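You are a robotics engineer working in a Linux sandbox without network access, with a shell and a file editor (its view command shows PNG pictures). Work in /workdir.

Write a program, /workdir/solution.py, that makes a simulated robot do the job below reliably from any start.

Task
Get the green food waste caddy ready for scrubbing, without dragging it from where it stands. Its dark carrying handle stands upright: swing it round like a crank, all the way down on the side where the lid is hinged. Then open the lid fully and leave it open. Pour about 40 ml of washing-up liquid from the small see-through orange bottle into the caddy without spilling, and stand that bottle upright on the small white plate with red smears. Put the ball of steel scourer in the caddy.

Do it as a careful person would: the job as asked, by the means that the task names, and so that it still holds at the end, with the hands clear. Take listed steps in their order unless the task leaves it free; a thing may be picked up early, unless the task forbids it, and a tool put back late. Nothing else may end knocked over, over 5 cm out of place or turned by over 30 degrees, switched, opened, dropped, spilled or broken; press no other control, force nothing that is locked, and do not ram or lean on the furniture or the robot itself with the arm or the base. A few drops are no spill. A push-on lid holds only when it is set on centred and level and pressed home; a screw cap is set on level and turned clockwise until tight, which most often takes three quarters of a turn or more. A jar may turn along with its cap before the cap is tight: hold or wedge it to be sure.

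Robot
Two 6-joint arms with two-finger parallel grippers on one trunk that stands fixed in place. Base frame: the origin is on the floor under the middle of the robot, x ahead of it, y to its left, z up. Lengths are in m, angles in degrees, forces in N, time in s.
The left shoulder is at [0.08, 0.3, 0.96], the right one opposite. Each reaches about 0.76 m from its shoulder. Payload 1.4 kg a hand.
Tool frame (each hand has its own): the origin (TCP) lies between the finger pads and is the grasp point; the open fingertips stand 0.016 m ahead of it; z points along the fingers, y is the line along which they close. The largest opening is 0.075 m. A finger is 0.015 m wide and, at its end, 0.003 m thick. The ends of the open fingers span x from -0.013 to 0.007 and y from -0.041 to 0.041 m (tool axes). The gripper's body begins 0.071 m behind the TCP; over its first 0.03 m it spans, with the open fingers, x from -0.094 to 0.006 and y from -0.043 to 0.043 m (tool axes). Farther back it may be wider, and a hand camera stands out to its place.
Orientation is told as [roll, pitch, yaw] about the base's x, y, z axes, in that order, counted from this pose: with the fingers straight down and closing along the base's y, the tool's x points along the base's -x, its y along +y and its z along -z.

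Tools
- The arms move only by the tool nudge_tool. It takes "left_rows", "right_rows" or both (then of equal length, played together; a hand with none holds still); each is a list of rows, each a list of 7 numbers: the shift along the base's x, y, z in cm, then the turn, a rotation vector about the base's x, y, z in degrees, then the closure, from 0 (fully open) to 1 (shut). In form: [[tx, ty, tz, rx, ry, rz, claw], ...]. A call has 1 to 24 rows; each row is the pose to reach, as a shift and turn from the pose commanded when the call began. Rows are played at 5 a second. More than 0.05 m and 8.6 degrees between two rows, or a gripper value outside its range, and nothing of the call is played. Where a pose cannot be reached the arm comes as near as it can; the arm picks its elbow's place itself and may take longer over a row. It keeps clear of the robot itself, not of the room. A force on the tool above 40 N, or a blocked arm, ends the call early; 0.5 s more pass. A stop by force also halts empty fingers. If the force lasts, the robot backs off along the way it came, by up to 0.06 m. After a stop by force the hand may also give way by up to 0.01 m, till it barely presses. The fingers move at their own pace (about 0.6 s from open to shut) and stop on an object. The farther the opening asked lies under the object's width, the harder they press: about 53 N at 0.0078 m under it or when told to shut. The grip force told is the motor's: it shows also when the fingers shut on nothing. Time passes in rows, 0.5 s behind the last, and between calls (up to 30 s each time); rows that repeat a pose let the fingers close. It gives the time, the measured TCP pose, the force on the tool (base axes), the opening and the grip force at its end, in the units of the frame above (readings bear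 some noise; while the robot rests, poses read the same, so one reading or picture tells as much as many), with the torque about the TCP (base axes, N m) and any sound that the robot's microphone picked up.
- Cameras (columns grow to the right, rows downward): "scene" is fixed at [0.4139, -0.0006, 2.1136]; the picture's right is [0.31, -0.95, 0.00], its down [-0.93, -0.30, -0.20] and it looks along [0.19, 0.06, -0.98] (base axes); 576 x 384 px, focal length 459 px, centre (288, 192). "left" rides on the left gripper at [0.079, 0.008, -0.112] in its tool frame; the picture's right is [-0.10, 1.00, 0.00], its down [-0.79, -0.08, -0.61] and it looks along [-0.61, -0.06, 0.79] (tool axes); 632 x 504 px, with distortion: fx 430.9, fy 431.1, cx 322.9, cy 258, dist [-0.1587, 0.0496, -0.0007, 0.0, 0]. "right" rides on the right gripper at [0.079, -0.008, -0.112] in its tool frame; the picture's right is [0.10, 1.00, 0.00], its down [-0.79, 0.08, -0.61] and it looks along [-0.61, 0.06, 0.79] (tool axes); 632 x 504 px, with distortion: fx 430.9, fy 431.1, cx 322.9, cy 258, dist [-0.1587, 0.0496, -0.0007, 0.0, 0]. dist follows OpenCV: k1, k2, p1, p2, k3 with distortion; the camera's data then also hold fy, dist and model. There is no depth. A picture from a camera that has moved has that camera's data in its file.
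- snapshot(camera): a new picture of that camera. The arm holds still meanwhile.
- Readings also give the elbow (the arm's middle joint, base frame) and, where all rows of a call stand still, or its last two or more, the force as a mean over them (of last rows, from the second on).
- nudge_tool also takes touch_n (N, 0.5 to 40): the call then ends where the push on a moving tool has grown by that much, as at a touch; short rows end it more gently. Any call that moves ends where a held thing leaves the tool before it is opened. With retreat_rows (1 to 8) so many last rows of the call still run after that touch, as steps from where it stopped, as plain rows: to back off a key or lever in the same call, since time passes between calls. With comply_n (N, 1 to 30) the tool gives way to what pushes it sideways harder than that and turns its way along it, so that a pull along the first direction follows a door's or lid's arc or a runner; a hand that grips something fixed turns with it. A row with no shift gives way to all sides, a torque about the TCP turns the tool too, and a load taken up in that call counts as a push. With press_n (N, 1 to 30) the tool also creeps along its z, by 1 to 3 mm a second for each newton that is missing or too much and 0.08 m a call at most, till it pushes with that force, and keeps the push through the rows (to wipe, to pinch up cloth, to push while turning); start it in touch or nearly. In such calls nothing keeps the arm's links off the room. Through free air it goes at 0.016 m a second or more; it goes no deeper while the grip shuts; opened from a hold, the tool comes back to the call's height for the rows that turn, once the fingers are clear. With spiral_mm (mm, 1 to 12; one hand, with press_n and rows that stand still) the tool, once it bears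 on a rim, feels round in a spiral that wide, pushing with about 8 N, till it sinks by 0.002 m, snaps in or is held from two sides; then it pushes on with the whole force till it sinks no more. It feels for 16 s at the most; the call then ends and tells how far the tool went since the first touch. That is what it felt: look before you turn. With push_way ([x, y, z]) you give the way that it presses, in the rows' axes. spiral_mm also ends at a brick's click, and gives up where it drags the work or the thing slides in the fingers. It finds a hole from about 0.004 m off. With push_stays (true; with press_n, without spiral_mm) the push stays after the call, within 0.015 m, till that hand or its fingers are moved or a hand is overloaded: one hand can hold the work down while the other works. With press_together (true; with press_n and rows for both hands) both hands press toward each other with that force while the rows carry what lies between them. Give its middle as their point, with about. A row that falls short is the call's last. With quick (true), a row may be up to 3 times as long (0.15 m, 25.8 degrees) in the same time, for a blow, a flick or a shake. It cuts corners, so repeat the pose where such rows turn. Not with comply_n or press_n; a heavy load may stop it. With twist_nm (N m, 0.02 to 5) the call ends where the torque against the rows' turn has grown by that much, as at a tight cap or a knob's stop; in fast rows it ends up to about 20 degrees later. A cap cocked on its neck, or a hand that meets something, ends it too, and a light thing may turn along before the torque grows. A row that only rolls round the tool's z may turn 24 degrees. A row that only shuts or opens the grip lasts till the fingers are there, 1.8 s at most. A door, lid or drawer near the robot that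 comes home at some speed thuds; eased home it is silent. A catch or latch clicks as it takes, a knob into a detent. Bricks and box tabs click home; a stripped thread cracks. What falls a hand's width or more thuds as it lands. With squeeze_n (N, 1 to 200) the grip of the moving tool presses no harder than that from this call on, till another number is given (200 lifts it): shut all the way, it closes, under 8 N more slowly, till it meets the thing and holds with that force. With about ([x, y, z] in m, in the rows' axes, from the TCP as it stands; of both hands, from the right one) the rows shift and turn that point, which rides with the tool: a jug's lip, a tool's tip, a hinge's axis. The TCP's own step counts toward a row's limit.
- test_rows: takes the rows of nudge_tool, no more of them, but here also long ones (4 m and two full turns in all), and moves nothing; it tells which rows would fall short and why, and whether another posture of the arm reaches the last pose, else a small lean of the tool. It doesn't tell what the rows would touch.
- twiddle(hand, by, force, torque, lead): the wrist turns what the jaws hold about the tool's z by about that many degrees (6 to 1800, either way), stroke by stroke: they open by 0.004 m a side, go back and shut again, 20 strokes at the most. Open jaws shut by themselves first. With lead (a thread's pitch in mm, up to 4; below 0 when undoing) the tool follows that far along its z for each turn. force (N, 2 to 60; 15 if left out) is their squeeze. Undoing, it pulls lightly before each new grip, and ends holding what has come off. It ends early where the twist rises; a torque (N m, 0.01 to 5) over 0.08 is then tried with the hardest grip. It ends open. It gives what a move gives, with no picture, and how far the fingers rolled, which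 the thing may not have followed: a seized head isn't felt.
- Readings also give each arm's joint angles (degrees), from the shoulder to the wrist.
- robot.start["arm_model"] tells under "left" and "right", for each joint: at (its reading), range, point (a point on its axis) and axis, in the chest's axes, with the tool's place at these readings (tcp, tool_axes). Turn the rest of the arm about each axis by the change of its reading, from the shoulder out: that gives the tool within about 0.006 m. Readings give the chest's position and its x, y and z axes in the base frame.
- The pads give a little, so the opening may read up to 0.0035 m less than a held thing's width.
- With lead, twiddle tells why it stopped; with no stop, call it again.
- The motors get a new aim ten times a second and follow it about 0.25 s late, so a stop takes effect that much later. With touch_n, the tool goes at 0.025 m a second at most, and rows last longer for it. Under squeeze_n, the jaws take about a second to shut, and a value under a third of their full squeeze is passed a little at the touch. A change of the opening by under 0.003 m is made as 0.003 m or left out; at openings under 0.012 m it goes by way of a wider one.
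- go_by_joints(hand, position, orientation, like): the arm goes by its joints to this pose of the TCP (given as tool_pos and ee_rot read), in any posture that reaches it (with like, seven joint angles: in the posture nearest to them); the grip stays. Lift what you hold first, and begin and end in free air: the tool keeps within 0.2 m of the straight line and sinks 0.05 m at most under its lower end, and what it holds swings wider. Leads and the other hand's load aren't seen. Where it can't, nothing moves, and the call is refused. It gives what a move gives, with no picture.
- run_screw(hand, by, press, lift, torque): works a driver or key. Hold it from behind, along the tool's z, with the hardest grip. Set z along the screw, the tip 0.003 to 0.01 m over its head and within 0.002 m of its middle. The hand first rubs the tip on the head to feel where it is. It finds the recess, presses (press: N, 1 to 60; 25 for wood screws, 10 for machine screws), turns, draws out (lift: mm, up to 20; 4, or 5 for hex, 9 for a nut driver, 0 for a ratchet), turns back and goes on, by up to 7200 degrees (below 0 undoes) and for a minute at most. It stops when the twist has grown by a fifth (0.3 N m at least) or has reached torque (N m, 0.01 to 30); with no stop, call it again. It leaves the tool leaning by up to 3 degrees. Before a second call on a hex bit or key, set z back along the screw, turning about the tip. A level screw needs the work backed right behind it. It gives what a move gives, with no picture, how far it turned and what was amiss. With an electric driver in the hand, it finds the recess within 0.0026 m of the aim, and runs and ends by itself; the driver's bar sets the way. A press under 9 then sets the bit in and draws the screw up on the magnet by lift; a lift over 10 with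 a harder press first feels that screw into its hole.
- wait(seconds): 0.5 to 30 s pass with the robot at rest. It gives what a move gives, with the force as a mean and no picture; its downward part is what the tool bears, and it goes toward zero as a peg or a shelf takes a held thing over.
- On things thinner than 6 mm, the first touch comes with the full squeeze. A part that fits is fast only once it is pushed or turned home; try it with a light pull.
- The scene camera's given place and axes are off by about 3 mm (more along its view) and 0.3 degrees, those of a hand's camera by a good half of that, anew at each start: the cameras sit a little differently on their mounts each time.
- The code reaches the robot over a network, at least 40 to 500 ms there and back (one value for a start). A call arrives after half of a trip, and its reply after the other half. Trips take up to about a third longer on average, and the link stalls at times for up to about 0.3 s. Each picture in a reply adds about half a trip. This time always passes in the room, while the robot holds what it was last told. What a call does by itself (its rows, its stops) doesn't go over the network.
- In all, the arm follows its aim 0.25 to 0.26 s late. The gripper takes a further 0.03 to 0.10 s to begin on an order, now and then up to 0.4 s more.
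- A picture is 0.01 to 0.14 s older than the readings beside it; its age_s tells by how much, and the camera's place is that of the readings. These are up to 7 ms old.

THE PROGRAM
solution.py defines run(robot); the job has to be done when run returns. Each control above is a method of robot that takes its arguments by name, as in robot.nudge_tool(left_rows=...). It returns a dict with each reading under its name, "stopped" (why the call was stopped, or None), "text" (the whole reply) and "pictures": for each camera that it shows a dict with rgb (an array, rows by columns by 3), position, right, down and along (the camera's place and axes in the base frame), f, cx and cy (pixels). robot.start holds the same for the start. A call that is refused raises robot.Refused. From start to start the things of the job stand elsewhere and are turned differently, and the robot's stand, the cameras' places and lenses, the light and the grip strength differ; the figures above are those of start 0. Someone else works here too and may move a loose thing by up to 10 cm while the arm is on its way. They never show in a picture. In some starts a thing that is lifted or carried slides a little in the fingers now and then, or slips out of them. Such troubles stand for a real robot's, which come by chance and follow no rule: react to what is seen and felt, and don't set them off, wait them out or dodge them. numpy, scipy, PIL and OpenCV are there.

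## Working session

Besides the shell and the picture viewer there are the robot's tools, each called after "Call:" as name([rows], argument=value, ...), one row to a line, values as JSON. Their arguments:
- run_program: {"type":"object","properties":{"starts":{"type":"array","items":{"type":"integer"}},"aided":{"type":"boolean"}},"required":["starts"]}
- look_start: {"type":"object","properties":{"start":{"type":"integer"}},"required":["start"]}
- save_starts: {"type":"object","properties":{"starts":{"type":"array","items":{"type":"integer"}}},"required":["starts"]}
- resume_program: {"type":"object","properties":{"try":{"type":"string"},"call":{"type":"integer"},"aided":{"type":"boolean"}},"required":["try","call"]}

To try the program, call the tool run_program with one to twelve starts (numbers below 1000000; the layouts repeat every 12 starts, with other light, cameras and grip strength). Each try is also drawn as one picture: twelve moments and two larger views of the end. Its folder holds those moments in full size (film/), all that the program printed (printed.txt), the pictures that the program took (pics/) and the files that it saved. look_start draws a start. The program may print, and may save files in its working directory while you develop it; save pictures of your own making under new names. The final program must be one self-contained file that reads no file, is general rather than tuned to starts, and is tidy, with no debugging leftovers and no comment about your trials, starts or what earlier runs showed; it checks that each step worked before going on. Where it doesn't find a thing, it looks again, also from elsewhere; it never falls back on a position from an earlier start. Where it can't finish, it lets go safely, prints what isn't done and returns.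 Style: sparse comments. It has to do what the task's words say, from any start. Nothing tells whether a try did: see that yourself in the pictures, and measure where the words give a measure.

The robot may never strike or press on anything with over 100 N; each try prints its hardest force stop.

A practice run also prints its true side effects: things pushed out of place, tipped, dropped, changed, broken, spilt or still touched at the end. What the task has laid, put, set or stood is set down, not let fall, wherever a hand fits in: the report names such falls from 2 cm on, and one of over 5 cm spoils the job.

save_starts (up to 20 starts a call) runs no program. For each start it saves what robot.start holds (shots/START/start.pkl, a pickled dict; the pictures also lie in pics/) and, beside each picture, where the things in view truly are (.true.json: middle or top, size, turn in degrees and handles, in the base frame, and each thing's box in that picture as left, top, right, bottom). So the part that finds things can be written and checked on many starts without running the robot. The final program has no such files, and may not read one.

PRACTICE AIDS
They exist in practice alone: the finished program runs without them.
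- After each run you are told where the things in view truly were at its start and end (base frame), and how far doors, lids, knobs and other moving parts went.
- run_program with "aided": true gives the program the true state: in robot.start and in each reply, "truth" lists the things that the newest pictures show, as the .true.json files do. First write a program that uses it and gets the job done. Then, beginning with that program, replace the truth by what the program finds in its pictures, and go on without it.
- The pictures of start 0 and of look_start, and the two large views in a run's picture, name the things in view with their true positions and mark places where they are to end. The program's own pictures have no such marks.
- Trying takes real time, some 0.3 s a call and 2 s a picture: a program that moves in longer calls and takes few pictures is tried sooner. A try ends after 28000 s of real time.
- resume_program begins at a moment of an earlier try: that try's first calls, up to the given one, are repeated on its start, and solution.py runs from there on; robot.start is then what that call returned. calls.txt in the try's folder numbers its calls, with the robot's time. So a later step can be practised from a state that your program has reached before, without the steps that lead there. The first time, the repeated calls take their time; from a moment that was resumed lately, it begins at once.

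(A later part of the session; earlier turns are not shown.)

```bash
cd /workdir && cat src/e_rig.py src/f_eye.py
```

```text
# ---------------------------------------------------------------- motion

ARM_DOUBT = np.diag(np.square([0.5, 0.6, 0.8, 2.6, 1.5, 2.3, 0.005, 0.005, 0.002]))
POSE_DOUBT = np.diag(np.square([0.004, 0.004, 0.004, 0.9, 0.9, 0.9]))


class Rig:
    """Moves the hands to true poses.

    A hand lies off its reading by the `bias` of its joints, learnt from pictures, and by a `local` rest that holds for
    the place where it is; `slack` is how it trails its command.
    """

    def __init__(self, robot):
        self.robot, self.now = robot, robot.start
        self.world = World()
        self.cmd = {hand: self.read(hand) for hand in SIDE}
        self.claw = {hand: 0.0 for hand in SIDE}
        self.bias = {hand: np.zeros(9) for hand in SIDE}
        self.doubt = {hand: ARM_DOUBT for hand in SIDE}
        self.local = {hand: np.zeros(6) for hand in SIDE}
        self.slack = {hand: np.zeros(6) for hand in SIDE}
        self.mount, self.holds = {}, {}
        self.parked, self.sighted = set(), set()

    def read(self, hand):
        R = Rot.from_euler("xyz", self.now[hand + "_ee_rot"], degrees=True).as_matrix() @ np.diag([-1.0, 1, -1])
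        return np.array(self.now[hand + "_tool_pos"], float), R

    def error(self, hand, p, R):
        return levers(hand, p, R) @ self.bias[hand] + self.local[hand]

    def true_pose(self, hand, p, R):
        error = self.error(hand, p, R)
        return p + error[:3], spin(error[3:]) @ R

    def pose(self, hand):
        return self.true_pose(hand, *self.read(hand))

    def gap(self, hand):
        return float(self.now[hand + "_finger_gap"])

    def grasps(self, hand):
        return self.claw[hand] == 1 and self.gap(hand) > 0.012

    def balls(self, hand):
        if hand in self.holds:
            return self.holds[hand].balls(hand)
        return (scourer_balls if self.grasps(hand) else hand_balls)(hand, self.gap(hand))

    def wait(self, seconds):
        self.now = self.robot.wait(seconds=float(np.clip(seconds, 0.5, 30)))

    def picture(self, camera):
        pic = self.robot.snapshot(camera=camera)["pictures"][camera]
        if camera == "scene":
            return View(pic)
        if camera not in self.mount:
            self.mount[camera] = mount_of(hand_view(pic, camera, self.gap(camera), 0, lambda *pose: pose), self.gap(camera))
        return hand_view(pic, camera, self.gap(camera), self.mount[camera], lambda *pose: self.true_pose(camera, *pose))

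    def pose_doubt(self, hand):
        L = levers(hand, *self.read(hand))
        return L @ self.doubt[hand] @ L.T + POSE_DOUBT

    def correct(self, hand, view, fit):
        """Takes a fit of something whose place is known as a measure of where the hand truly is."""
        (p, R), (p0, R0) = view.tool, view.read
        turn = spin(-fit.x[3:6])
        error = np.r_[p - turn @ fit.x[:3] - p0, rotvec(turn @ R @ R0.T)]
        L = levers(hand, p0, R0)
        if hand not in self.sighted:
            gain = self.doubt[hand] @ L.T @ np.linalg.inv(L @ self.doubt[hand] @ L.T + POSE_DOUBT + fit.doubt[:6, :6])
            self.bias[hand] = self.bias[hand] + gain @ (error - L @ self.bias[hand])
            self.doubt[hand] = 0.95 * (self.doubt[hand] - gain @ L @ self.doubt[hand]) + 0.05 * ARM_DOUBT
            self.sighted.add(hand)
        self.local[hand] = error - L @ self.bias[hand]

    def command_for(self, hand, p, R):
        """The command for a true pose; if that is out of reach, the hand leans about its fingertips."""
        error = self.error(hand, p, R)
        off = self.slack[hand] - self.error(hand, p - error[:3], spin(-error[3:]) @ R)
        p, R = p + off[:3], spin(off[3:]) @ R
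        if reach(hand, p, R)[0] > 0.7:
            return p, R
        tries = np.random.default_rng(0).normal(size=(3000, 6)) * np.linspace(0.1, 6, 3000)[:, None]
        Rs = spin(tries[:, 3:]) @ R
        ps = p + 0.016 * (R[:, 2] - Rs[..., 2]) + tries[:, :3] * 0.0006
        size = np.linalg.norm(tries * [2, 2, 2, 1, 1, 1], axis=1)
        k = np.argmin(size + 30 * np.maximum(0.7 - reach(hand, ps, Rs)[0], 0))
        return ps[k], Rs[k]

    def play(self, rows, **options):
        """Plays commanded poses; False if the robot stopped early."""
        for first in range(0, len(next(iter(rows.values()))), 24):
            args = {}
            for hand, poses in rows.items():
                p0, R0 = self.cmd[hand]
                part = poses[first:first + 24]
                args[hand + "_rows"] = [[*map(float, 100 * (p - p0)), *map(float, rotvec(R @ R0.T)), self.claw[hand]] for p, R in part]
                self.cmd[hand] = part[-1]
            self.now = self.robot.nudge_tool(**args, **options)
            if self.now["stopped"] or "out of reach" in self.now["text"]:
                for hand in rows:
                    self.cmd[hand], self.slack[hand] = self.read(hand), np.zeros(6)
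                return False
        return True

    def follow(self, paths, step=0.02, turn=6.0, **options):
        """Takes the hands through true poses, in rows of at most `step` m and `turn` degrees."""
        goals = {hand: [self.cmd[hand]] + [self.command_for(hand, p, R) for p, R in poses] for hand, poses in paths.items()}
        legs = {hand: np.array([np.r_[b[0] - a[0], rotvec(b[1] @ a[1].T)] for a, b in zip(g, g[1:])]) for hand, g in goals.items()}
        effort = np.max([np.maximum(np.linalg.norm(d[:, :3], axis=1) / step, np.linalg.norm(d[:, 3:], axis=1) / turn) for d in legs.values()], 0)
        done = np.r_[0, np.cumsum(effort + 1e-6)]
        at = np.interp(np.linspace(0, done[-1], int(done[-1]) + 2)[1:], done, np.arange(len(done)))
        leg = np.minimum(at.astype(int), len(effort) - 1)
        self.parked -= set(paths)
        return self.play({hand: [(goals[hand][k][0] + f * legs[hand][k, :3], spin(f * legs[hand][k, 3:]) @ goals[hand][k][1])
                                 for k, f in zip(leg, at - leg)] for hand in paths}, **options)

    def move(self, paths, **options):
        if not self.follow(paths, **options):
            raise Failed("a move was stopped: %s" % (self.now["stopped"] or "out of reach"))

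    def settle(self, goals, point=(0, 0, 0.016), within=0.001, tries=3):
        """Takes up the slack till a point of each hand is where it should be."""
        for _ in range(tries):
            late = {}
            for hand, (p, R) in goals.items():
                q, S = self.pose(hand)
                miss, twist = p - q + (R - S) @ point, rotvec(R @ S.T)
                twist = twist * 0.7 * (np.linalg.norm(twist) > 2)
                if np.linalg.norm(miss) > within or twist.any():
                    self.slack[hand] += np.r_[np.clip(miss, -0.012, 0.012), np.clip(twist, -3, 3)]
                    self.slack[hand] = np.clip(self.slack[hand], -np.repeat([0.03, 6], 3), np.repeat([0.03, 6], 3))
                    late[hand] = [(p, R)]
            if not late:
                return
            self.move(late, step=0.01)

    def goto(self, hand, pose, step=0.015, **options):
        self.move({hand: [pose]}, step=step)
        self.settle({hand: pose}, **options)

    def grip(self, hand, gap, force=None):
        self.claw[hand] = float(1 - gap / OPEN)
        self.play({hand: [self.cmd[hand]] * 3}, **({"squeeze_n": force} if force else {}))

    def mind_arms(self):
        for hand in SIDE:
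            p, R = self.pose(hand)
            _, elbow, wrist, joint, _ = reach(hand, p, R)
            self.world.arms[hand] = np.array([[*(p - 0.015 * R[:, 2]), 0.045], [*(p + R @ [-0.044, 0, -0.08]), 0.085], [*(p + R @ LENS), 0.025],
                                              [*joint, 0.08], [*wrist, 0.06], [*(wrist + elbow) / 2, 0.07]])

    def travel(self, hand, goal):
        self.mind_arms()
        balls, hold = self.balls(hand), self.holds.get(hand)
        p, R = self.pose(hand)
        if self.world.lack(hand, p[None, None], R[None, None], balls, want=0.02)[0, 0] > 1:
            self.move({hand: escape_plan(self.world, hand, p, R, balls).poses()}, step=0.012)
        start = self.pose(hand)
        path = route(self.world, hand, start, goal, balls, hold)
        carried = self.slack[hand] - self.local[hand]
        self.local[hand], self.slack[hand] = np.zeros(6), np.zeros(6)
        self.sighted.discard(hand)
        fade = np.linspace(1, 0, len(path))[:, None] ** 2 * carried
        self.move({hand: [(p + off[:3], spin(off[3:]) @ R) for (p, R), off in zip(path, fade)]}, step=0.022 if hold else 0.035, turn=5.0 if hold else 7.0)

    def rest_pose(self, hand):
        if hand in self.holds:
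            return self.holds[hand].tool(np.array([0.38, 0.42 * SIDE[hand], 1.05]), spin(15 * SIDE[hand] * UP))
        return np.array([0.24, 0.3 * SIDE[hand], 1.13]), aim([-25 * SIDE[hand], 47, 0])

    def park(self, *hands):
        for hand in hands:
            if hand not in self.parked:
                self.travel(hand, self.rest_pose(hand))
                self.parked.add(hand)
        self.mind_arms()

    def rise(self):
        """Up from beside the counter's edge to the rest poses."""
        paths = {}
        for hand in SIDE:
            x, y, z = self.read(hand)[0]
            paths[hand] = [(np.array([min(x, 0.29), y, max(z, 1.0)]), aim([0, 85, 0])), self.rest_pose(hand)]
        self.move(paths, step=0.03, turn=7.0)
        self.parked = set(SIDE)
        self.mind_arms()


# ---------------------------------------------------------------- keeping track of things

FINDERS = {"plate": find_plate, "bottle": find_bottle, "scourer": find_scourer, "canister": find_canister}
STATES = [(0, 0), (22, 0), (-22, 0), (-HANDLE_DOWN, 0), (HANDLE_DOWN, 0), (HANDLE_DOWN, 72), (HANDLE_DOWN, 90), (HANDLE_DOWN, LID_OPEN)]
PLATE_WELL = 0.007 * UP


class Watcher(Rig):
    def sight(self, hand, view, shape, pose, own, spread):
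        """Lays a shape onto a picture of the hand's camera and corrects the hand's pose by it; None if it isn't there."""
        if hand in self.holds:
            hold, (p, R) = self.holds[hand], view.tool
            view.covers.append(p + (hold.foot + np.vstack([ROUND * 0.036, ROUND * 0.036 + 0.12 * UP]) @ hold.axes.T) @ R.T)
        fresh = hand not in self.sighted
        doubt = block_diag(self.pose_doubt(hand) if fresh else POSE_DOUBT, np.diag(np.square(spread) + 1e-14))
        fit = None
        for sigmas in ((COARSE, (48, 36) + COARSE, FINE) if fresh else (FINE, COARSE)):
            fit = best(filter(None, [fit, Fit(view, shape, pose, doubt, sigmas, own, view.tool[0])]))
            if fit.support > 0.62:
                break
        if fit.support > 0.42 and fit.hits.sum() > 20 and fit.surprise < 7:
            self.correct(hand, view, fit)
            return fit

    def sight_caddy(self, hand, handle=1.0, lid=0.0, needed=True):
        """`handle` and `lid` are how far each may be off its supposed angle."""
        world = self.world
        fit = self.sight(hand, self.picture(hand), caddy_shape, (world.origin, world.axes), (world.handle, world.lid), (handle, lid))
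        if needed and not fit:
            raise Failed("the caddy is not where it was")
        return fit

    def sight_bottle(self, hand, needed=True):
        view, at = self.picture(hand), self.world.things["bottle"]
        fit = self.sight(hand, view, bottle_seen(view, at), (at, np.eye(3)), [0.075], [0.02])
        if needed and not fit:
            raise Failed("the bottle is not where it was")
        return fit

    def check_caddy(self):
        """An arm only hides green: if there is any where the last survey saw none, the caddy has moved."""
        scene = self.picture("scene")
        fresh = np.argwhere(green_mask(scene, 0.16) > self.was_green)[:, ::-1]
        far = 0.24 * scene.f / np.linalg.norm(self.world.origin - scene.at)
        if (np.linalg.norm(fresh - scene.pixels(self.world.origin + 0.15 * UP), axis=1) < far).sum() > 40:
            raise Failed("the caddy is not where it was")

    def lookouts(self, target):
        """Pictures of a place from the free hands, first from where they rest, then from nearer."""
        hands = [hand for hand in SIDE if not self.grasps(hand)]
        for hand in hands:
            self.park(hand)
            yield self.picture(hand)
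        for hand in hands:
            plan = view_plan(self.world, hand, target, 0.3)
            if plan.lack < 1:
                self.travel(hand, plan.poses()[0])
                view = self.picture(hand)
                self.park(hand)
                yield view

    def locate_caddy(self, scene):
        world = self.world

        def state(p, R):
            return best(Fit(scene, caddy_shape, (p, R), [0.005, 0.005, 0, 0, 0, 2, 6, 6], DISTANT, own, p) for own in STATES)

        fit = None if world.origin is None else state(world.origin, world.axes)
        if not fit or fit.support < 0.6:
            ways = find_caddy(scene, world.handle, world.lid)
            for view in () if ways else self.lookouts(np.array([0.58, 0.03, TOP + 0.1])):
                ways = find_caddy(view, world.handle, world.lid)
                if ways:
                    break
            if not ways:
                raise Failed("the caddy is not to be seen")
            margin = ways[0].evidence - ways[1].evidence
            if world.origin is None:
                world.origin, world.axes = ways[0].p, ways[0].R
            for view in self.lookouts(ways[0].p + 0.15 * UP) if margin < 7 else ():
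                a, b = (Fit(view, lambda: caddy_shape(world.handle, world.lid), (way.p, way.R), [0.012] * 3 + [3] * 3, (36,) + COARSE, pivot=view.tool[0]) for way in ways)
                margin += (a.evidence - b.evidence) / 2 * (max(a.support, b.support) > 0.5)
                if abs(margin) > 7:
                    break
            way = ways[int(margin < 0)]
            fit = best(filter(None, [fit, state(way.p, way.R)]))
        if np.linalg.norm(fit.p - world.origin) > 0.002 or np.linalg.norm(rotvec(fit.R @ world.axes.T)) > 1:
            world.origin, world.axes = fit.p, fit.R
        world.handle, world.lid = np.clip(fit.own, [-HANDLE_DOWN, 0], [HANDLE_DOWN, LID_OPEN]) * (np.abs(fit.own) > 12)

    def spy(self, name, view, *where):
        """Looks for a loose thing outside the caddy and notes its place."""
        world = self.world
        view.solids = [] if world.origin is None else [world.place(np.vstack(BODY))]
        at = FINDERS[name](view, *where)
        view.solids = []
        if at is not None:
            on_plate = name == "bottle" and np.linalg.norm(at - world.things.get("plate", 0)) < 0.08
            world.things[name] = at + on_plate * PLATE_WELL
        return at is not None

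    def glance(self):
        """Notes where the scene camera shows the loose things, and which it doesn't show."""
        scene = self.picture("scene")
        self.unseen = {name for name in FINDERS if name == "bottle" and self.holds or not self.spy(name, scene)}
        return scene

    def survey(self):
        self.park(*SIDE)
        world, scene = self.world, self.glance()
        self.was_green = cv2.dilate(green_mask(scene, 0.07), np.ones((5, 5), np.uint8))
        if world.clutter is None:
            world.clutter = world.things.get("bottle")
        self.locate_caddy(scene)
        world.back = max(world.origin[0] + 0.15, -1 if world.clutter is None else world.clutter[0] + 0.1)

    def seek(self, name):
        """Whether a thing is to be seen: if the last survey missed it, the hands look for it."""
        world = self.world
        if name not in self.unseen:
            return True
        target = world.things.get(name, world.origin + [0, 0.22 if name == "scourer" else -0.25, 0])
        return any(self.spy(name, view) for view in self.lookouts(target))

    def locate(self, name):
        if not self.seek(name):
            raise Failed("the %s is not to be seen" % name)
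        return self.world.things[name]

    def gauge(self, hand):
        """Notes how the bottle sits in the hand; gives how much is in it, and the turn that makes its seeming axes the true ones."""
        hold = self.holds[hand]
        for _ in range(3):
            view = self.picture(hand)
            p, R = view.tool
            up = UP @ R @ hold.axes
            slopes = np.degrees(np.arctan(up[:2] / up[2]))
            pose = p + R @ hold.foot, R @ hold.axes
            fit = best(Fit(view, bottle_seen(view, *pose), pose, [0.005] * 3 + [4, 4, 4, 0.02, 4, 4], COARSE, [level, *slopes], p)
                       for level in (0.055, 0.07, 0.085))
            if fit.support > 0.42:
                self.holds[hand], up = Hold((fit.p - p) @ R, R.T @ fit.R), upward(*fit.own[1:])
                return volume(fit.own[0], up), spin(np.degrees(np.cross(fit.R @ up, UP)))
            self.wait(3)
        raise Failed("the level in the bottle is not to be seen")
```

```bash
cd /workdir && cat src/g_job.py dev/dbg.py dev/r2.py build.sh
```

```text
# ---------------------------------------------------------------- the job

DOSE, DOSE_SHORT = 40.0, 2.5
DWELL, RAMPS = 5.0, 1.3


class Job(Watcher):
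    def __init__(self, robot):
        super().__init__(robot)
        self.full, self.poured = None, 0.0
        self.bottle_stands, self.scourer_in = False, False

    def swing_handle(self):
        world = self.world
        for end in (0,) if world.handle < -40 else (90, 55):
            plan = cheapest(fork_plan(world, hand, end) for hand in SIDE)
            if plan.lack < 1:
                break
        hand, poses = plan.hand, usable(plan, "swing the handle").poses()
        self.grip(hand, FORK)
        self.travel(hand, poses[0])
        for pose in poses[1:3]:
            self.sight_caddy(hand)
            self.goto(hand, pose, within=0.002)
        for k in (4, 6):
            self.move({hand: poses[k - 1:k + 1]}, step=0.012, turn=5)
            world.handle = plan.turns[k] + (10 if plan.turns[k] > 45 else -10)
            self.sight_caddy(hand, handle=10, needed=False)
            self.settle({hand: poses[k]}, within=0.003, tries=1)
        self.slack[hand][2] = max(self.slack[hand][2], 0)
        self.move({hand: poses[7:9]}, step=0.012, turn=5)
        world.handle = HANDLE_DOWN if end else 0.0
        self.move({hand: poses[9:]}, step=0.015)

    def hook_lid(self, plan):
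        world, hand, poses = self.world, plan.hand, plan.poses()
        self.grip(hand, OPEN)
        self.travel(hand, poses[0])
        self.sight_caddy(hand)
        for pose in (poses[1], (0.35 * poses[1][0] + 0.65 * poses[2][0], poses[2][1]), poses[2]):
            self.goto(hand, pose, step=0.008, point=plan.tip)
            self.sight_caddy(hand)
        self.goto(hand, poses[2], point=plan.tip)
        for first, last in ((3, 3), (4, 4), (5, 7), (8, 9), (10, 11)):
            self.move({hand: poses[first:last + 1]}, step=0.008, turn=4)
            self.settle({hand: poses[last]}, point=plan.tip, within=0.0015, tries=2)
            world.lid = plan.lid[last]
            fit = self.sight_caddy(hand, lid=6, needed=False)
            if fit and fit.own[1] < 2:
                world.lid = 0.0
                raise Failed("the finger lost the lid")
        world.lid = LID_OPEN
        self.move({hand: poses[12:]}, step=0.015)

    def pinch_lid(self, plans):
        world = self.world

        def at(k, press=0.0):
            return {plan.hand: (plan.p[k] + press * plan.inward, plan.R[k]) for plan in plans}

        def move(steps, press=0.0, **options):
            self.move({hand: [at(k, press)[hand] for k in steps] for hand in SIDE}, **options)

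        for hand, pose in at(0).items():
            self.grip(hand, 0)
            self.travel(hand, pose)
            self.sight_caddy(hand)
        for k, press in ((1, 0), (2, -0.004)):
            move([k], press, step=0.01)
            self.settle(at(k, press))
            for hand in SIDE:
                self.sight_caddy(hand)
        move([2], -0.002)
        self.settle(at(2, -0.002))
        move([2], 0.005, step=0.003)
        move([3], 0.005, step=0.005)
        world.lid = plans[0].lid[3]
        for hand in SIDE:
            self.sight_caddy(hand, lid=8, needed=False)
        move(range(4, 10), 0.005, step=0.008, turn=4)
        world.lid = LID_OPEN
        move([10, 11], step=0.008)

    def push_lid(self, plan):
        hand, poses = plan.hand, plan.poses()
        self.grip(hand, 0)
        self.travel(hand, poses[0])
        self.sight_caddy(hand, lid=3, needed=False)
        self.goto(hand, poses[1], within=0.003)
        self.move({hand: poses[2:5]}, step=0.006, turn=4)
        self.world.lid = LID_OPEN
        self.move({hand: poses[5:]}, step=0.015)

    def open_lid(self):
        world = self.world
        if world.lid > 45:
            return self.push_lid(usable(cheapest(push_plan(world, hand) for hand in SIDE), "push the lid"))
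        hook = cheapest(hook_plan(world, hand) for hand in SIDE)
        if hook.lack > 0.65:
            pinch = [pinch_plan(world, hand, SIDE[hand] * np.sign(world.axes[1, 0])) for hand in SIDE]
            if max(plan.lack for plan in pinch) < hook.lack:
                return self.pinch_lid([usable(plan, "lift the lid") for plan in pinch])
        self.hook_lid(usable(hook, "lift the lid"))

    def take_bottle(self, plan):
        world, hand, poses = self.world, plan.hand, usable(plan, "take the bottle").poses()
        self.grip(hand, OPEN)
        if plan.hold.by_neck:
            self.travel(hand, view_plan(world, hand, world.things["bottle"] + 0.06 * UP, 0.2).poses()[0])
            self.sight_bottle(hand)
        self.travel(hand, poses[0])
        for pose in poses[1:4]:
            self.sight_bottle(hand, needed=not plan.hold.by_neck)
            self.goto(hand, pose, step=0.01)
        self.grip(hand, 0, 35)
        if abs(self.gap(hand) - (0.022 if plan.hold.by_neck else 0.066)) > 0.008:
            self.grip(hand, OPEN)
            raise Failed("the fingers missed the bottle")
        self.holds[hand], self.bottle_stands = plan.hold, False
        self.taken_from = world.things.pop("bottle")
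        self.goto(hand, poses[4], step=0.008, within=0.004, tries=1)

    def stand_bottle(self, hand, at):
        """Sets the bottle down on the counter at a spot, or on the plate if none is given."""
        world, on_plate = self.world, at is None
        for _ in range(3):
            at = world.things["plate"] + PLATE_WELL if on_plate else at
            plan = usable(stand_plan(world, hand, self.holds[hand], at), "stand the bottle")
            self.travel(hand, plan.poses()[0])
            self.glance()
            if not on_plate or np.linalg.norm(world.things["plate"] + PLATE_WELL - at) < 0.012:
                break
        if not self.holds[hand].by_neck:
            self.wait(1)
            self.gauge(hand)
        p, R = self.holds[hand].tool(at, spin(plan.x[0] * UP))
        self.goto(hand, (p + 0.035 * UP, R), step=0.01, within=0.003, tries=2)
        self.goto(hand, (p + 0.012 * UP, R), step=0.01, within=0.002)
        for depth in (0.012, 0.018, 0.024, 0.03):
            before = self.pose(hand)[0][2]
            touched = not self.follow({hand: [(p - depth * UP, R)]}, step=0.003, touch_n=5)
            height = self.pose(hand)[0][2]
            if touched and height < p[2] + 0.005 or height > before - 0.001:
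                break
        self.grip(hand, OPEN)
        del self.holds[hand]
        world.things["bottle"] = at
        off = self.pose(hand)[0] - plan.p[1]
        self.move({hand: [(q + off, S) for q, S in plan.poses()[2:]]}, step=0.01)
        self.bottle_stands = bool(self.sight_bottle(hand, needed=False))

    def fetch(self, use):
        """Gives a hand that holds the bottle and is fit for a use; where it must first be set down for one, does that instead."""
        world = self.world
        if not self.holds:
            at = self.locate("bottle")
            grips = {hand: grip_plan(world, hand) for hand in SIDE}
            del world.things["bottle"]
            uses = {hand: use(hand, grips[hand].hold if grips[hand].lack < 1 else USUAL_HOLD) for hand in SIDE}
            world.things["bottle"] = at
            plan = min(grips.values(), key=lambda grip: grip.cost + uses[grip.hand].cost + 9 * (grip.lack > 1))
            self.take_bottle(plan if plan.lack < 1 else cheapest([plan] + [grip_plan(world, hand, True) for hand in SIDE]))
        (hand, hold), = self.holds.items()
        if not hold.by_neck and use(hand, hold).lack < 1:
            return hand
        user = usable(cheapest(use(hand, USUAL_HOLD) for hand in SIDE), "use the bottle").hand
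        self.stand_bottle(hand, free_spot(world, [(hand, hold), (user, USUAL_HOLD)], self.taken_from))

    def tilt(self, hand, lean):
        return angle(lean @ self.pose(hand)[1] @ self.holds[hand].axes[:, 2], UP)

    def pour(self):
        """Pours in portions; the level, read with the bottle upright after each, tells how freely it runs."""
        world = self.world
        hand = self.fetch(lambda hand, hold: pour_plan(world, hand, hold, 48, 84))
        if not hand:
            return
        self.wait(1)
        ml, _ = self.gauge(hand)
        first, last = brim_tilt(ml) - 25, brim_tilt((self.full or ml) - DOSE) + 4
        plan = usable(pour_plan(world, hand, self.holds[hand], first, last), "pour")

        def tilted(*tilts):
            p, R = pour_poses(world, self.holds[hand], plan.x[None], np.array(tilts, float), last)
            return list(zip(p[0], R[0]))

        upright = usable(right_plan(world, hand, self.holds[hand], *tilted(first)[0]), "right the bottle").poses()[-1]
        self.travel(hand, upright)
        self.settle({hand: upright}, within=0.004, tries=2)
        self.wait(2)
        ml, lean = self.gauge(hand)
        self.full = self.full or ml
        offset, share, tilts, times = 0.0, 0.3, np.arange(50, 100, 0.1), np.arange(0, 10, 0.1)
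        for _ in range(7):
            self.poured = self.full - ml
            due = DOSE - self.poured
            if due < DOSE_SHORT:
                return
            self.goto(hand, tilted(first)[0], within=0.004, tries=1)
            self.check_caddy()
            if hand not in self.sighted and self.sight_caddy(hand, needed=False):
                lean = np.eye(3)
            self.goto(hand, tilted(first)[0], within=0.003, tries=2)
            want = min(due, max(due * share, 12))
            peak = np.interp(want, outflow(ml, tilts, DWELL), tilts) - offset
            peak = min(peak + self.tilt(hand, np.eye(3)) - self.tilt(hand, lean), last + 5)
            try:
                self.move({hand: tilted(*np.linspace(first, peak - 8, 5))}, turn=3)
                self.move({hand: tilted(peak)}, turn=1.5)
                began, tilt = self.now["time_s"], self.tilt(hand, lean)
                self.wait(np.interp(want, outflow(ml, tilt + offset, times) + 1e-6 * times, times) - RAMPS)
                seconds = self.now["time_s"] - began + RAMPS
                self.probe(hand)
            finally:
                self.follow({hand: tilted(*np.linspace(max(self.tilt(hand, np.eye(3)) - 3, first), first, 5))}, turn=3)
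            self.wait(1)
            self.move({hand: [upright]}, turn=4)
            self.wait(2)
            before, (ml, lean) = ml, self.gauge(hand)
            if before - ml > 3:
                offset, share = np.interp(before - ml, outflow(before, tilts, seconds), tilts) - tilt, 0.7
            else:
                offset -= 2
            print("round: want %.1f got %.1f ml %.1f tilt %.1f brim %.1f s %.1f offset %.1f poured %.1f" % (want, before - ml, before, tilt, brim_tilt(before), seconds, offset, self.full - ml))

    def shelve(self):
        world = self.world
        at = self.locate("plate") + PLATE_WELL
        hand = self.fetch(lambda hand, hold: stand_plan(world, hand, hold, at))
        if hand:
            self.stand_bottle(hand, None)

    def pick_scourer(self):
        world, planned = self.world, self.locate("scourer")
        plan = usable(cheapest(pick_plan(world, hand, planned + 0.012 * UP) for hand in SIDE), "take the scourer")
        hand, poses = plan.hand, plan.poses()
        self.grip(hand, OPEN)
        self.travel(hand, poses[0])
        for p, R in poses[1:3]:
            if not self.spy("scourer", self.picture(hand), world.things["scourer"], 0.04):
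                raise Failed("the scourer is not where it was")
            shift = world.things["scourer"] - planned
            self.goto(hand, (p + shift, R), within=0.002, tries=2)
        self.grip(hand, 0, 15)
        if not self.grasps(hand):
            self.grip(hand, OPEN)
            raise Failed("the fingers missed the scourer")
        self.taken_from = world.things.pop("scourer")
        self.move({hand: [(poses[3][0] + shift, R)]})
        return hand

    def put_scourer(self):
        hand = next(filter(self.grasps, SIDE), None) or self.pick_scourer()
        poses = usable(drop_plan(self.world, hand), "reach into the caddy").poses()
        self.travel(hand, poses[0])
        self.check_caddy()
        self.sight_caddy(hand, needed=False)
        self.move({hand: poses[1:2]}, step=0.01)
        self.goto(hand, poses[2], step=0.01, within=0.003)
        if not self.grasps(hand):
            raise Failed("the scourer slipped")
        self.grip(hand, OPEN)
        self.scourer_in = True
        self.move({hand: poses[1::-1]}, step=0.012)

    def undone(self):
        """The steps that the last survey shows to be left, in their order."""
        world, things = self.world, self.world.things
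        shelved = self.bottle_stands and np.linalg.norm(things.get("bottle", 9) - things.get("plate", 0)) < 0.04
        steps = [(world.handle > 85, "the handle is not down", self.swing_handle),
                 (world.lid > 100, "the lid is not open", self.open_lid),
                 (self.poured > DOSE - 2 * DOSE_SHORT, "the washing-up liquid is not poured", self.pour),
                 (shelved, "the bottle is not on the plate", self.shelve),
                 (self.scourer_in and "scourer" in self.unseen, "the scourer is not in the caddy", self.put_scourer)]
        return [step[1:] for step in steps if not step[0]]

    def back_off(self):
        self.wait(0.5)
        self.holds = {hand: hold for hand, hold in self.holds.items() if self.grasps(hand)}
        self.glance()
        for hand in set(SIDE) - self.parked:
            self.mind_arms()
            p, R = self.pose(hand)
            liked = 0.03 * UP if self.grasps(hand) else -0.06 * R[:, 2]
            self.follow({hand: escape_plan(self.world, hand, p, R, self.balls(hand), liked).poses()}, step=0.01)

    def let_go(self):
        """Sets down what is still held, and clears the hands."""
        for hand in filter(self.grasps, SIDE):
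            if hand in self.holds:
                self.stand_bottle(hand, free_spot(self.world, [(hand, self.holds[hand])], self.taken_from))
            else:
                poses = pick_plan(self.world, hand, self.taken_from + 0.014 * UP).poses()
                self.travel(hand, poses[3])
                self.goto(hand, poses[2], within=0.003)
                self.grip(hand, OPEN)
                self.move({hand: poses[1::-1]})
        self.park(*SIDE)

    def attempt(self, action):
        try:
            action()
            return True
        except (Failed, self.robot.Refused) as trouble:
            print("Trouble:", trouble)
            try:
                self.back_off()
            except (Failed, self.robot.Refused):
                pass
            return False

    def work(self):
        tries = []
        while max(map(tries.count, tries), default=0) < 5:
            poured = tries[-1:] == [self.pour] and self.holds and self.poured > DOSE - DOSE_SHORT
            if not poured and not self.attempt(self.survey):
                tries.append(self.survey)
            elif self.undone():
                tries.append(self.undone()[0][1])
                self.attempt(tries[-1])
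            else:
                break
        else:
            any(self.attempt(self.let_go) for _ in range(2))
            self.attempt(self.survey)
        for what, _ in self.undone():
            print("Not done:", what)
        print("About %.0f ml poured." % self.poured)


def run(robot):
    job = Job(robot)
    job.attempt(job.rise)
    job.work()


from PIL import Image
import time
np.set_printoptions(suppress=True, precision=1, linewidth=220)
MM = np.array([1e3, 1e3, 1e3, 1, 1, 1])
_n = [0]
def save_fit(view, fit, tag):
    im = (255 * (np.clip(view.img, 0, 255) / 255) ** .7).astype(np.uint8)
    if fit is not None and hasattr(fit, "px"):
        for a, k in zip(fit.px, fit.hits): cv2.circle(im, tuple(int(q) for q in np.round(a)), 1, (255, 0, 0) if k > .3 else (0, 0, 255), -1)
    _n[0] += 1
    Image.fromarray(im[::-1, ::-1] if view.covers else im).save("fit%03d_%s.jpg" % (_n[0], tag), quality=88)
_best = best
_last = [None, None]
def best(fits):
    f = _best(fits); _last[0] = f; return f
_pic = Rig.picture
def picture(self, camera):
    _last[1] = _pic(self, camera); return _last[1]
Rig.picture = picture
_sight = Watcher.sight
def sight(self, hand, view, shape, *a, **k):
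    if shape is not caddy_shape: shape.__name__ = "bot"
    r = _sight(self, hand, view, shape, *a, **k); f = _last[0]; save_fit(_last[1], f, hand[0] + shape.__name__[:3])
    print("#%d t%.0f %s %s %s sup %.2f n %d surp %.1f x %s own %s sd %s" % (_n[0], self.now["time_s"], hand[0], shape.__name__[:3], "ok" if r else "NO", f.support, len(f.hits), f.surprise, f.x[:6] * MM, f.own * (1e3 if len(f.own) == 1 else 1), 1e3 * np.sqrt(np.diag(f.doubt))[:3]))
    return r
Watcher.sight = sight
_gauge = Watcher.gauge
def gauge(self, hand):
    try: return _gauge(self, hand)
    finally:
        f = _last[0]; save_fit(_last[1], f, hand[0] + "gau")
        print("#%d t%.0f gauge sup %.2f x %s lev %.1f ml %.1f tilt %.1f (thought %.1f) gap %.1f" % (_n[0], self.now["time_s"], f.support, f.x[:6] * MM, 1e3 * f.own[0], volume(f.own[0], upward(*f.own[1:])), angle(upward(*f.own[1:]), UP), angle(f.R[:, 2], UP), 1e3 * self.gap(hand)))
Watcher.gauge = gauge
_glance = Watcher.glance
def glance(self):
    r = _glance(self)
    print("  glance", {k[:3]: (1e3 * v[:2]).round().astype(int).tolist() for k, v in self.world.things.items() if k not in self.unseen})
    return r
Watcher.glance = glance
_survey = Watcher.survey
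def survey(self, *a):
    try: _survey(self, *a)
    finally:
        w = self.world; f = _last[0]; save_fit(_last[1], f, "scene")
        print("#%d t%.0f survey sup %.2f cad %s yaw %.1f own %s" % (_n[0], self.now["time_s"], f.support, 1e3 * w.origin[:2], rotvec(w.axes)[2], f.own))
Watcher.survey = survey
_cheap = cheapest
def cheapest(plans):
    p = _cheap(plans); return p
_init = Plan.__init__
def init(self, world, hand, way, *a, **k):
    _init(self, world, hand, way, *a, **k); self.name = way.__qualname__.split(".")[0]
    PLANS.append("%s %s %.2f" % (self.name[:-5], hand[0], self.lack))
PLANS = []
Plan.__init__ = init
_travel = Rig.travel
def travel(self, hand, *a, **k):
    if PLANS: print("plans:", "; ".join(PLANS)); PLANS.clear()
    _travel(self, hand, *a, **k)
Rig.travel = travel
_play = Rig.play
def play(self, rows, **o):
    r = _play(self, rows, **o)
    if not r: print("STOP t%.0f" % self.now["time_s"], (self.now["stopped"] or "")[:90], [l for l in self.now["text"].split("\n") if "reach" in l])
    if self.now.get("heard"): print("heard t%.0f" % self.now["time_s"], self.now["heard"])
    return r
Rig.play = play

import builtins
_log = open("log.txt", "w")
_short = []
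def print(*a):
    line = " ".join(str(x) for x in a); _log.write(line + "\n"); _log.flush()
    if line.startswith(("Trouble", "Not done", "About")): builtins.print(line)

import pickle, os
def probe(self, hand):
    for t in self.now.get("truth") or []:
        if t["name"].startswith("washing"): print("  true tilt", t.get("tilt"), "seeming %.1f" % self.tilt(hand, np.eye(3)))
Job.probe = probe
class Spy:
    def __init__(self, robot, job): self.r, self.job, self.n, self.states = robot, job, 0, {}; self.start, self.Refused = robot.start, robot.Refused
    def __getattr__(self, name):
        def call(**k):
            d = {a: b for a, b in self.job.__dict__.items() if a not in ("robot", "now", "world", "holds", "was_green")}
            self.states[self.n + 1] = pickle.dumps((d, self.job.world.__dict__, {h: (v.foot, v.axes) for h, v in self.job.holds.items()}))
            r = getattr(self.r, name)(**k); self.n += 1
            if name != "snapshot":
                hs = [h for h in SIDE if h + "_rows" in k]
                _calls.write("%d %.1f %s %s\n" % (self.n, r["time_s"], name, " ".join("%s n%d cmd %s %s read %s %s F %s gap %.1f" % (h[0], len(k[h + "_rows"]), (1e3 * self.job.cmd[h][0]).round(), angles_of(self.job.cmd[h][1]), (1e3 * np.array(r[h + "_tool_pos"])).round(), angles_of(Rot.from_euler("xyz", r[h + "_ee_rot"], degrees=True).as_matrix() @ np.diag([-1.0, 1, -1])), r[h + "_contact_force"], 1e3 * r[h + "_finger_gap"]) for h in hs)))
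            else: _calls.write("%d snap %s #%d\n" % (self.n, k["camera"], _n[0] + 1))
            _calls.flush()
            return r
        return call
_calls = open("moves.txt", "w")
_jinit = Job.__init__
JOBS = []
def jinit(self, robot):
    _jinit(self, robot); self.robot = Spy(robot, self); JOBS.append(self)
Job.__init__ = jinit
def resume(robot, run, call):
    j = Job(robot); j.robot.n = call
    d, w, h = pickle.loads(pickle.load(open("/workdir/runs/%s/states.pkl" % run, "rb"))[call + 1 if RESUME_NEXT else call])
    cmd = pickle.loads(pickle.load(open("/workdir/runs/%s/states.pkl" % run, "rb"))[call])[0]
    j.__dict__.update(d); j.cmd, j.claw = cmd["cmd"], cmd["claw"]; j.world.__dict__.update(w); j.holds = {k: Hold(*v) for k, v in h.items()}
    j.was_green = np.ones((384, 576), np.uint8)
    return j
RESUME_NEXT = False
main = run
def run(robot):
    try: main(robot)
    finally: pickle.dump(JOBS[-1].robot.states, open("states.pkl", "wb"))
def main(robot):
    j = Job(robot); j.parked = set(SIDE); j.world.handle, j.world.lid = 94., 108.; j.mind_arms()
    j.work()
#!/bin/sh
cd /workdir && cat src/*.py dev/dbg.py "$@" > solution.py && python3 -m py_compile solution.py && echo built
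```

```bash
cd /workdir && head -40 runs/020_start49/log.txt; cat dev/mont.py; python3 dev/mont.py 3 0.8 runs/022_start49/fit00[4568]*.jpg runs/022_start49/fit009*.jpg runs/022_start49/fit011*.jpg
```

```text
  glance {'pla': [472, -231], 'bot': [659, -191], 'sco': [523, 197], 'can': [774, -143]}
#1 t3 survey sup 0.84 cad [533.3  24. ] yaw 162.5 own [0.  1.3]
plans: fork l 0.00; fork r 0.17
#2 t10 l cad ok sup 0.89 n 184 surp 0.9 x [-2.6 -4.2  2.2  0.1  0.5 -0.2] own [0.2 0. ] sd [1.4 1.4 1.2]
#3 t13 l cad ok sup 0.89 n 218 surp 0.6 x [ 1.1  1.5  0.2  0.  -0.3  0.1] own [0.1 0. ] sd [0.9 0.8 0.4]
#4 t19 l cad ok sup 0.86 n 291 surp 0.8 x [-3.2 -0.1  0.   0.   0.1 -0.1] own [20.8  0. ] sd [0.6 0.6 0.2]
#5 t22 l cad ok sup 0.86 n 209 surp 0.6 x [-1.4  1.1  0.1  0.1  0.2  0.2] own [67.9  0. ] sd [0.8 1.  0.4]
  glance {'pla': [472, -231], 'bot': [659, -191], 'sco': [523, 197], 'can': [774, -143]}
#6 t30 survey sup 0.94 cad [533.3  24. ] yaw 162.5 own [93.   2.4]
plans: hook l 0.00; hook l 0.20; hook r 0.95; hook r 0.99
#7 t38 l cad ok sup 0.78 n 57 surp 0.7 x [-1.5 -2.4  0.8  0.3 -0.6 -0.4] own [93.  0.] sd [3.9 3.  2. ]
#8 t43 l cad ok sup 0.77 n 117 surp 0.6 x [-0.5  1.7 -0.3 -0.2 -0.1 -0.2] own [93.  0.] sd [3.2 1.6 1.2]
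#9 t46 l cad ok sup 0.72 n 121 surp 0.5 x [ 0.1  0.1  1.2  0.   0.2 -0.3] own [93.  0.] sd [3.  1.2 1.1]
#10 t48 l cad ok sup 0.68 n 117 surp 0.2 x [-0.3 -0.4  0.1  0.1 -0.1  0.1] own [93.  0.] sd [2.9 1.  1.1]
#11 t54 l cad ok sup 0.79 n 110 surp 0.4 x [ 0.2 -0.3 -0.1  0.   0.  -0.2] own [93.   8.5] sd [2.3 0.7 2. ]
#12 t56 l cad ok sup 0.77 n 113 surp 1.7 x [ 1.5 -6.5  0.6  0.3  0.3  0. ] own [93.   8.6] sd [2.4 0.6 2. ]
#13 t60 l cad ok sup 0.77 n 134 surp 1.9 x [-1.8  6.5  0.1  0.1 -0.1 -0.7] own [93.  39.5] sd [2.1 1.3 1.1]
#14 t64 l cad ok sup 0.88 n 138 surp 0.8 x [ 1.2  1.3 -0.9  0.3 -0.   0.4] own [93.  68.5] sd [2.7 2.  0.9]
#15 t69 l cad NO sup 0.00 n 119 surp 0.0 x [-0. -0. -0. -0.  0. -0.] own [93. 99.] sd [4. 4. 4.]
  glance {'pla': [472, -231], 'bot': [659, -191], 'sco': [523, 196], 'can': [774, -143]}
#16 t75 survey sup 0.78 cad [534.4  23.9] yaw 161.3 own [ 91.1 107.6]
plans: grip l 2.68; grip r 0.00; pour l 0.06; pour l 0.00; pour r 0.32; pour r 0.00
#17 t83 r bot ok sup 0.81 n 143 surp 0.7 x [-5.8  1.2 -4.7 -0.1  1.   0.3] own [73.6] sd [1.8 1.6 1.1]
#18 t87 r bot ok sup 0.77 n 171 surp 0.3 x [ 0.3  0.   0.1 -0.2 -0.  -0. ] own [73.8] sd [0.8 0.8 0.5]
#19 t91 r bot ok sup 0.72 n 189 surp 0.3 x [-0.3 -0.9  0.1  0.1 -0.1  0. ] own [73.4] sd [0.5 0.5 0.2]
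#20 t100 gauge sup 0.62 x [ 0.4  2.5  0.6  0.2  0.  -0.1] lev 75.1 ml 241.6 tilt 3.7 (thought 2.2) gap 66.3
plans: pour r 0.33; pour r 0.00; pour r 0.33; pour r 0.00
STOP t105 stopped in row 9 (right hand): the held thing left the tool; the commanded pose is now the []
Trouble: a move was stopped: stopped in row 9 (right hand): the held thing left the tool; the commanded pose is now the measured one
  glance {'pla': [471, -231], 'sco': [523, 196], 'can': [774, -143]}
plans: escape r 0.00
  glance {'pla': [472, -231], 'sco': [523, 196], 'can': [774, -143]}
#21 t112 survey sup 0.78 cad [534.4  23.9] yaw 161.3 own [ 91.2 107.6]
plans: view l 0.00
plans: view r 0.00
Trouble: the bottle is not to be seen
  glance {'pla': [472, -231], 'sco': [523, 196], 'can': [774, -143]}
  glance {'pla': [472, -231], 'sco': [523, 196], 'can': [774, -143]}
#22 t130 survey sup 0.78 cad [534.4  23.9] yaw 161.3 own [ 91.1 107.6]
plans: view l 0.00
import sys,glob
from PIL import Image, ImageDraw
# usage: mont.py cols scale files...
cols=int(sys.argv[1]); sc=float(sys.argv[2]); fs=sys.argv[3:]
ims=[]
for f in fs:
    im=Image.open(f).convert('RGB')
    if ('left' in f or 'right' in f) and 'pics' in f: im=im.rotate(180)
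    im=im.resize((int(im.width*sc),int(im.height*sc)),Image.BICUBIC)
    ImageDraw.Draw(im).text((3,3),'/'.join(f.split('/')[-3::2]),fill=(255,255,0)); ims.append(im)
w=max(i.width for i in ims);h=max(i.height for i in ims)
W=Image.new('RGB',(w*cols,h*((len(ims)+cols-1)//cols)))
for k,i in enumerate(ims): W.paste(i,(w*(k%cols),h*(k//cols)))
W.save('/workdir/m.png')
```

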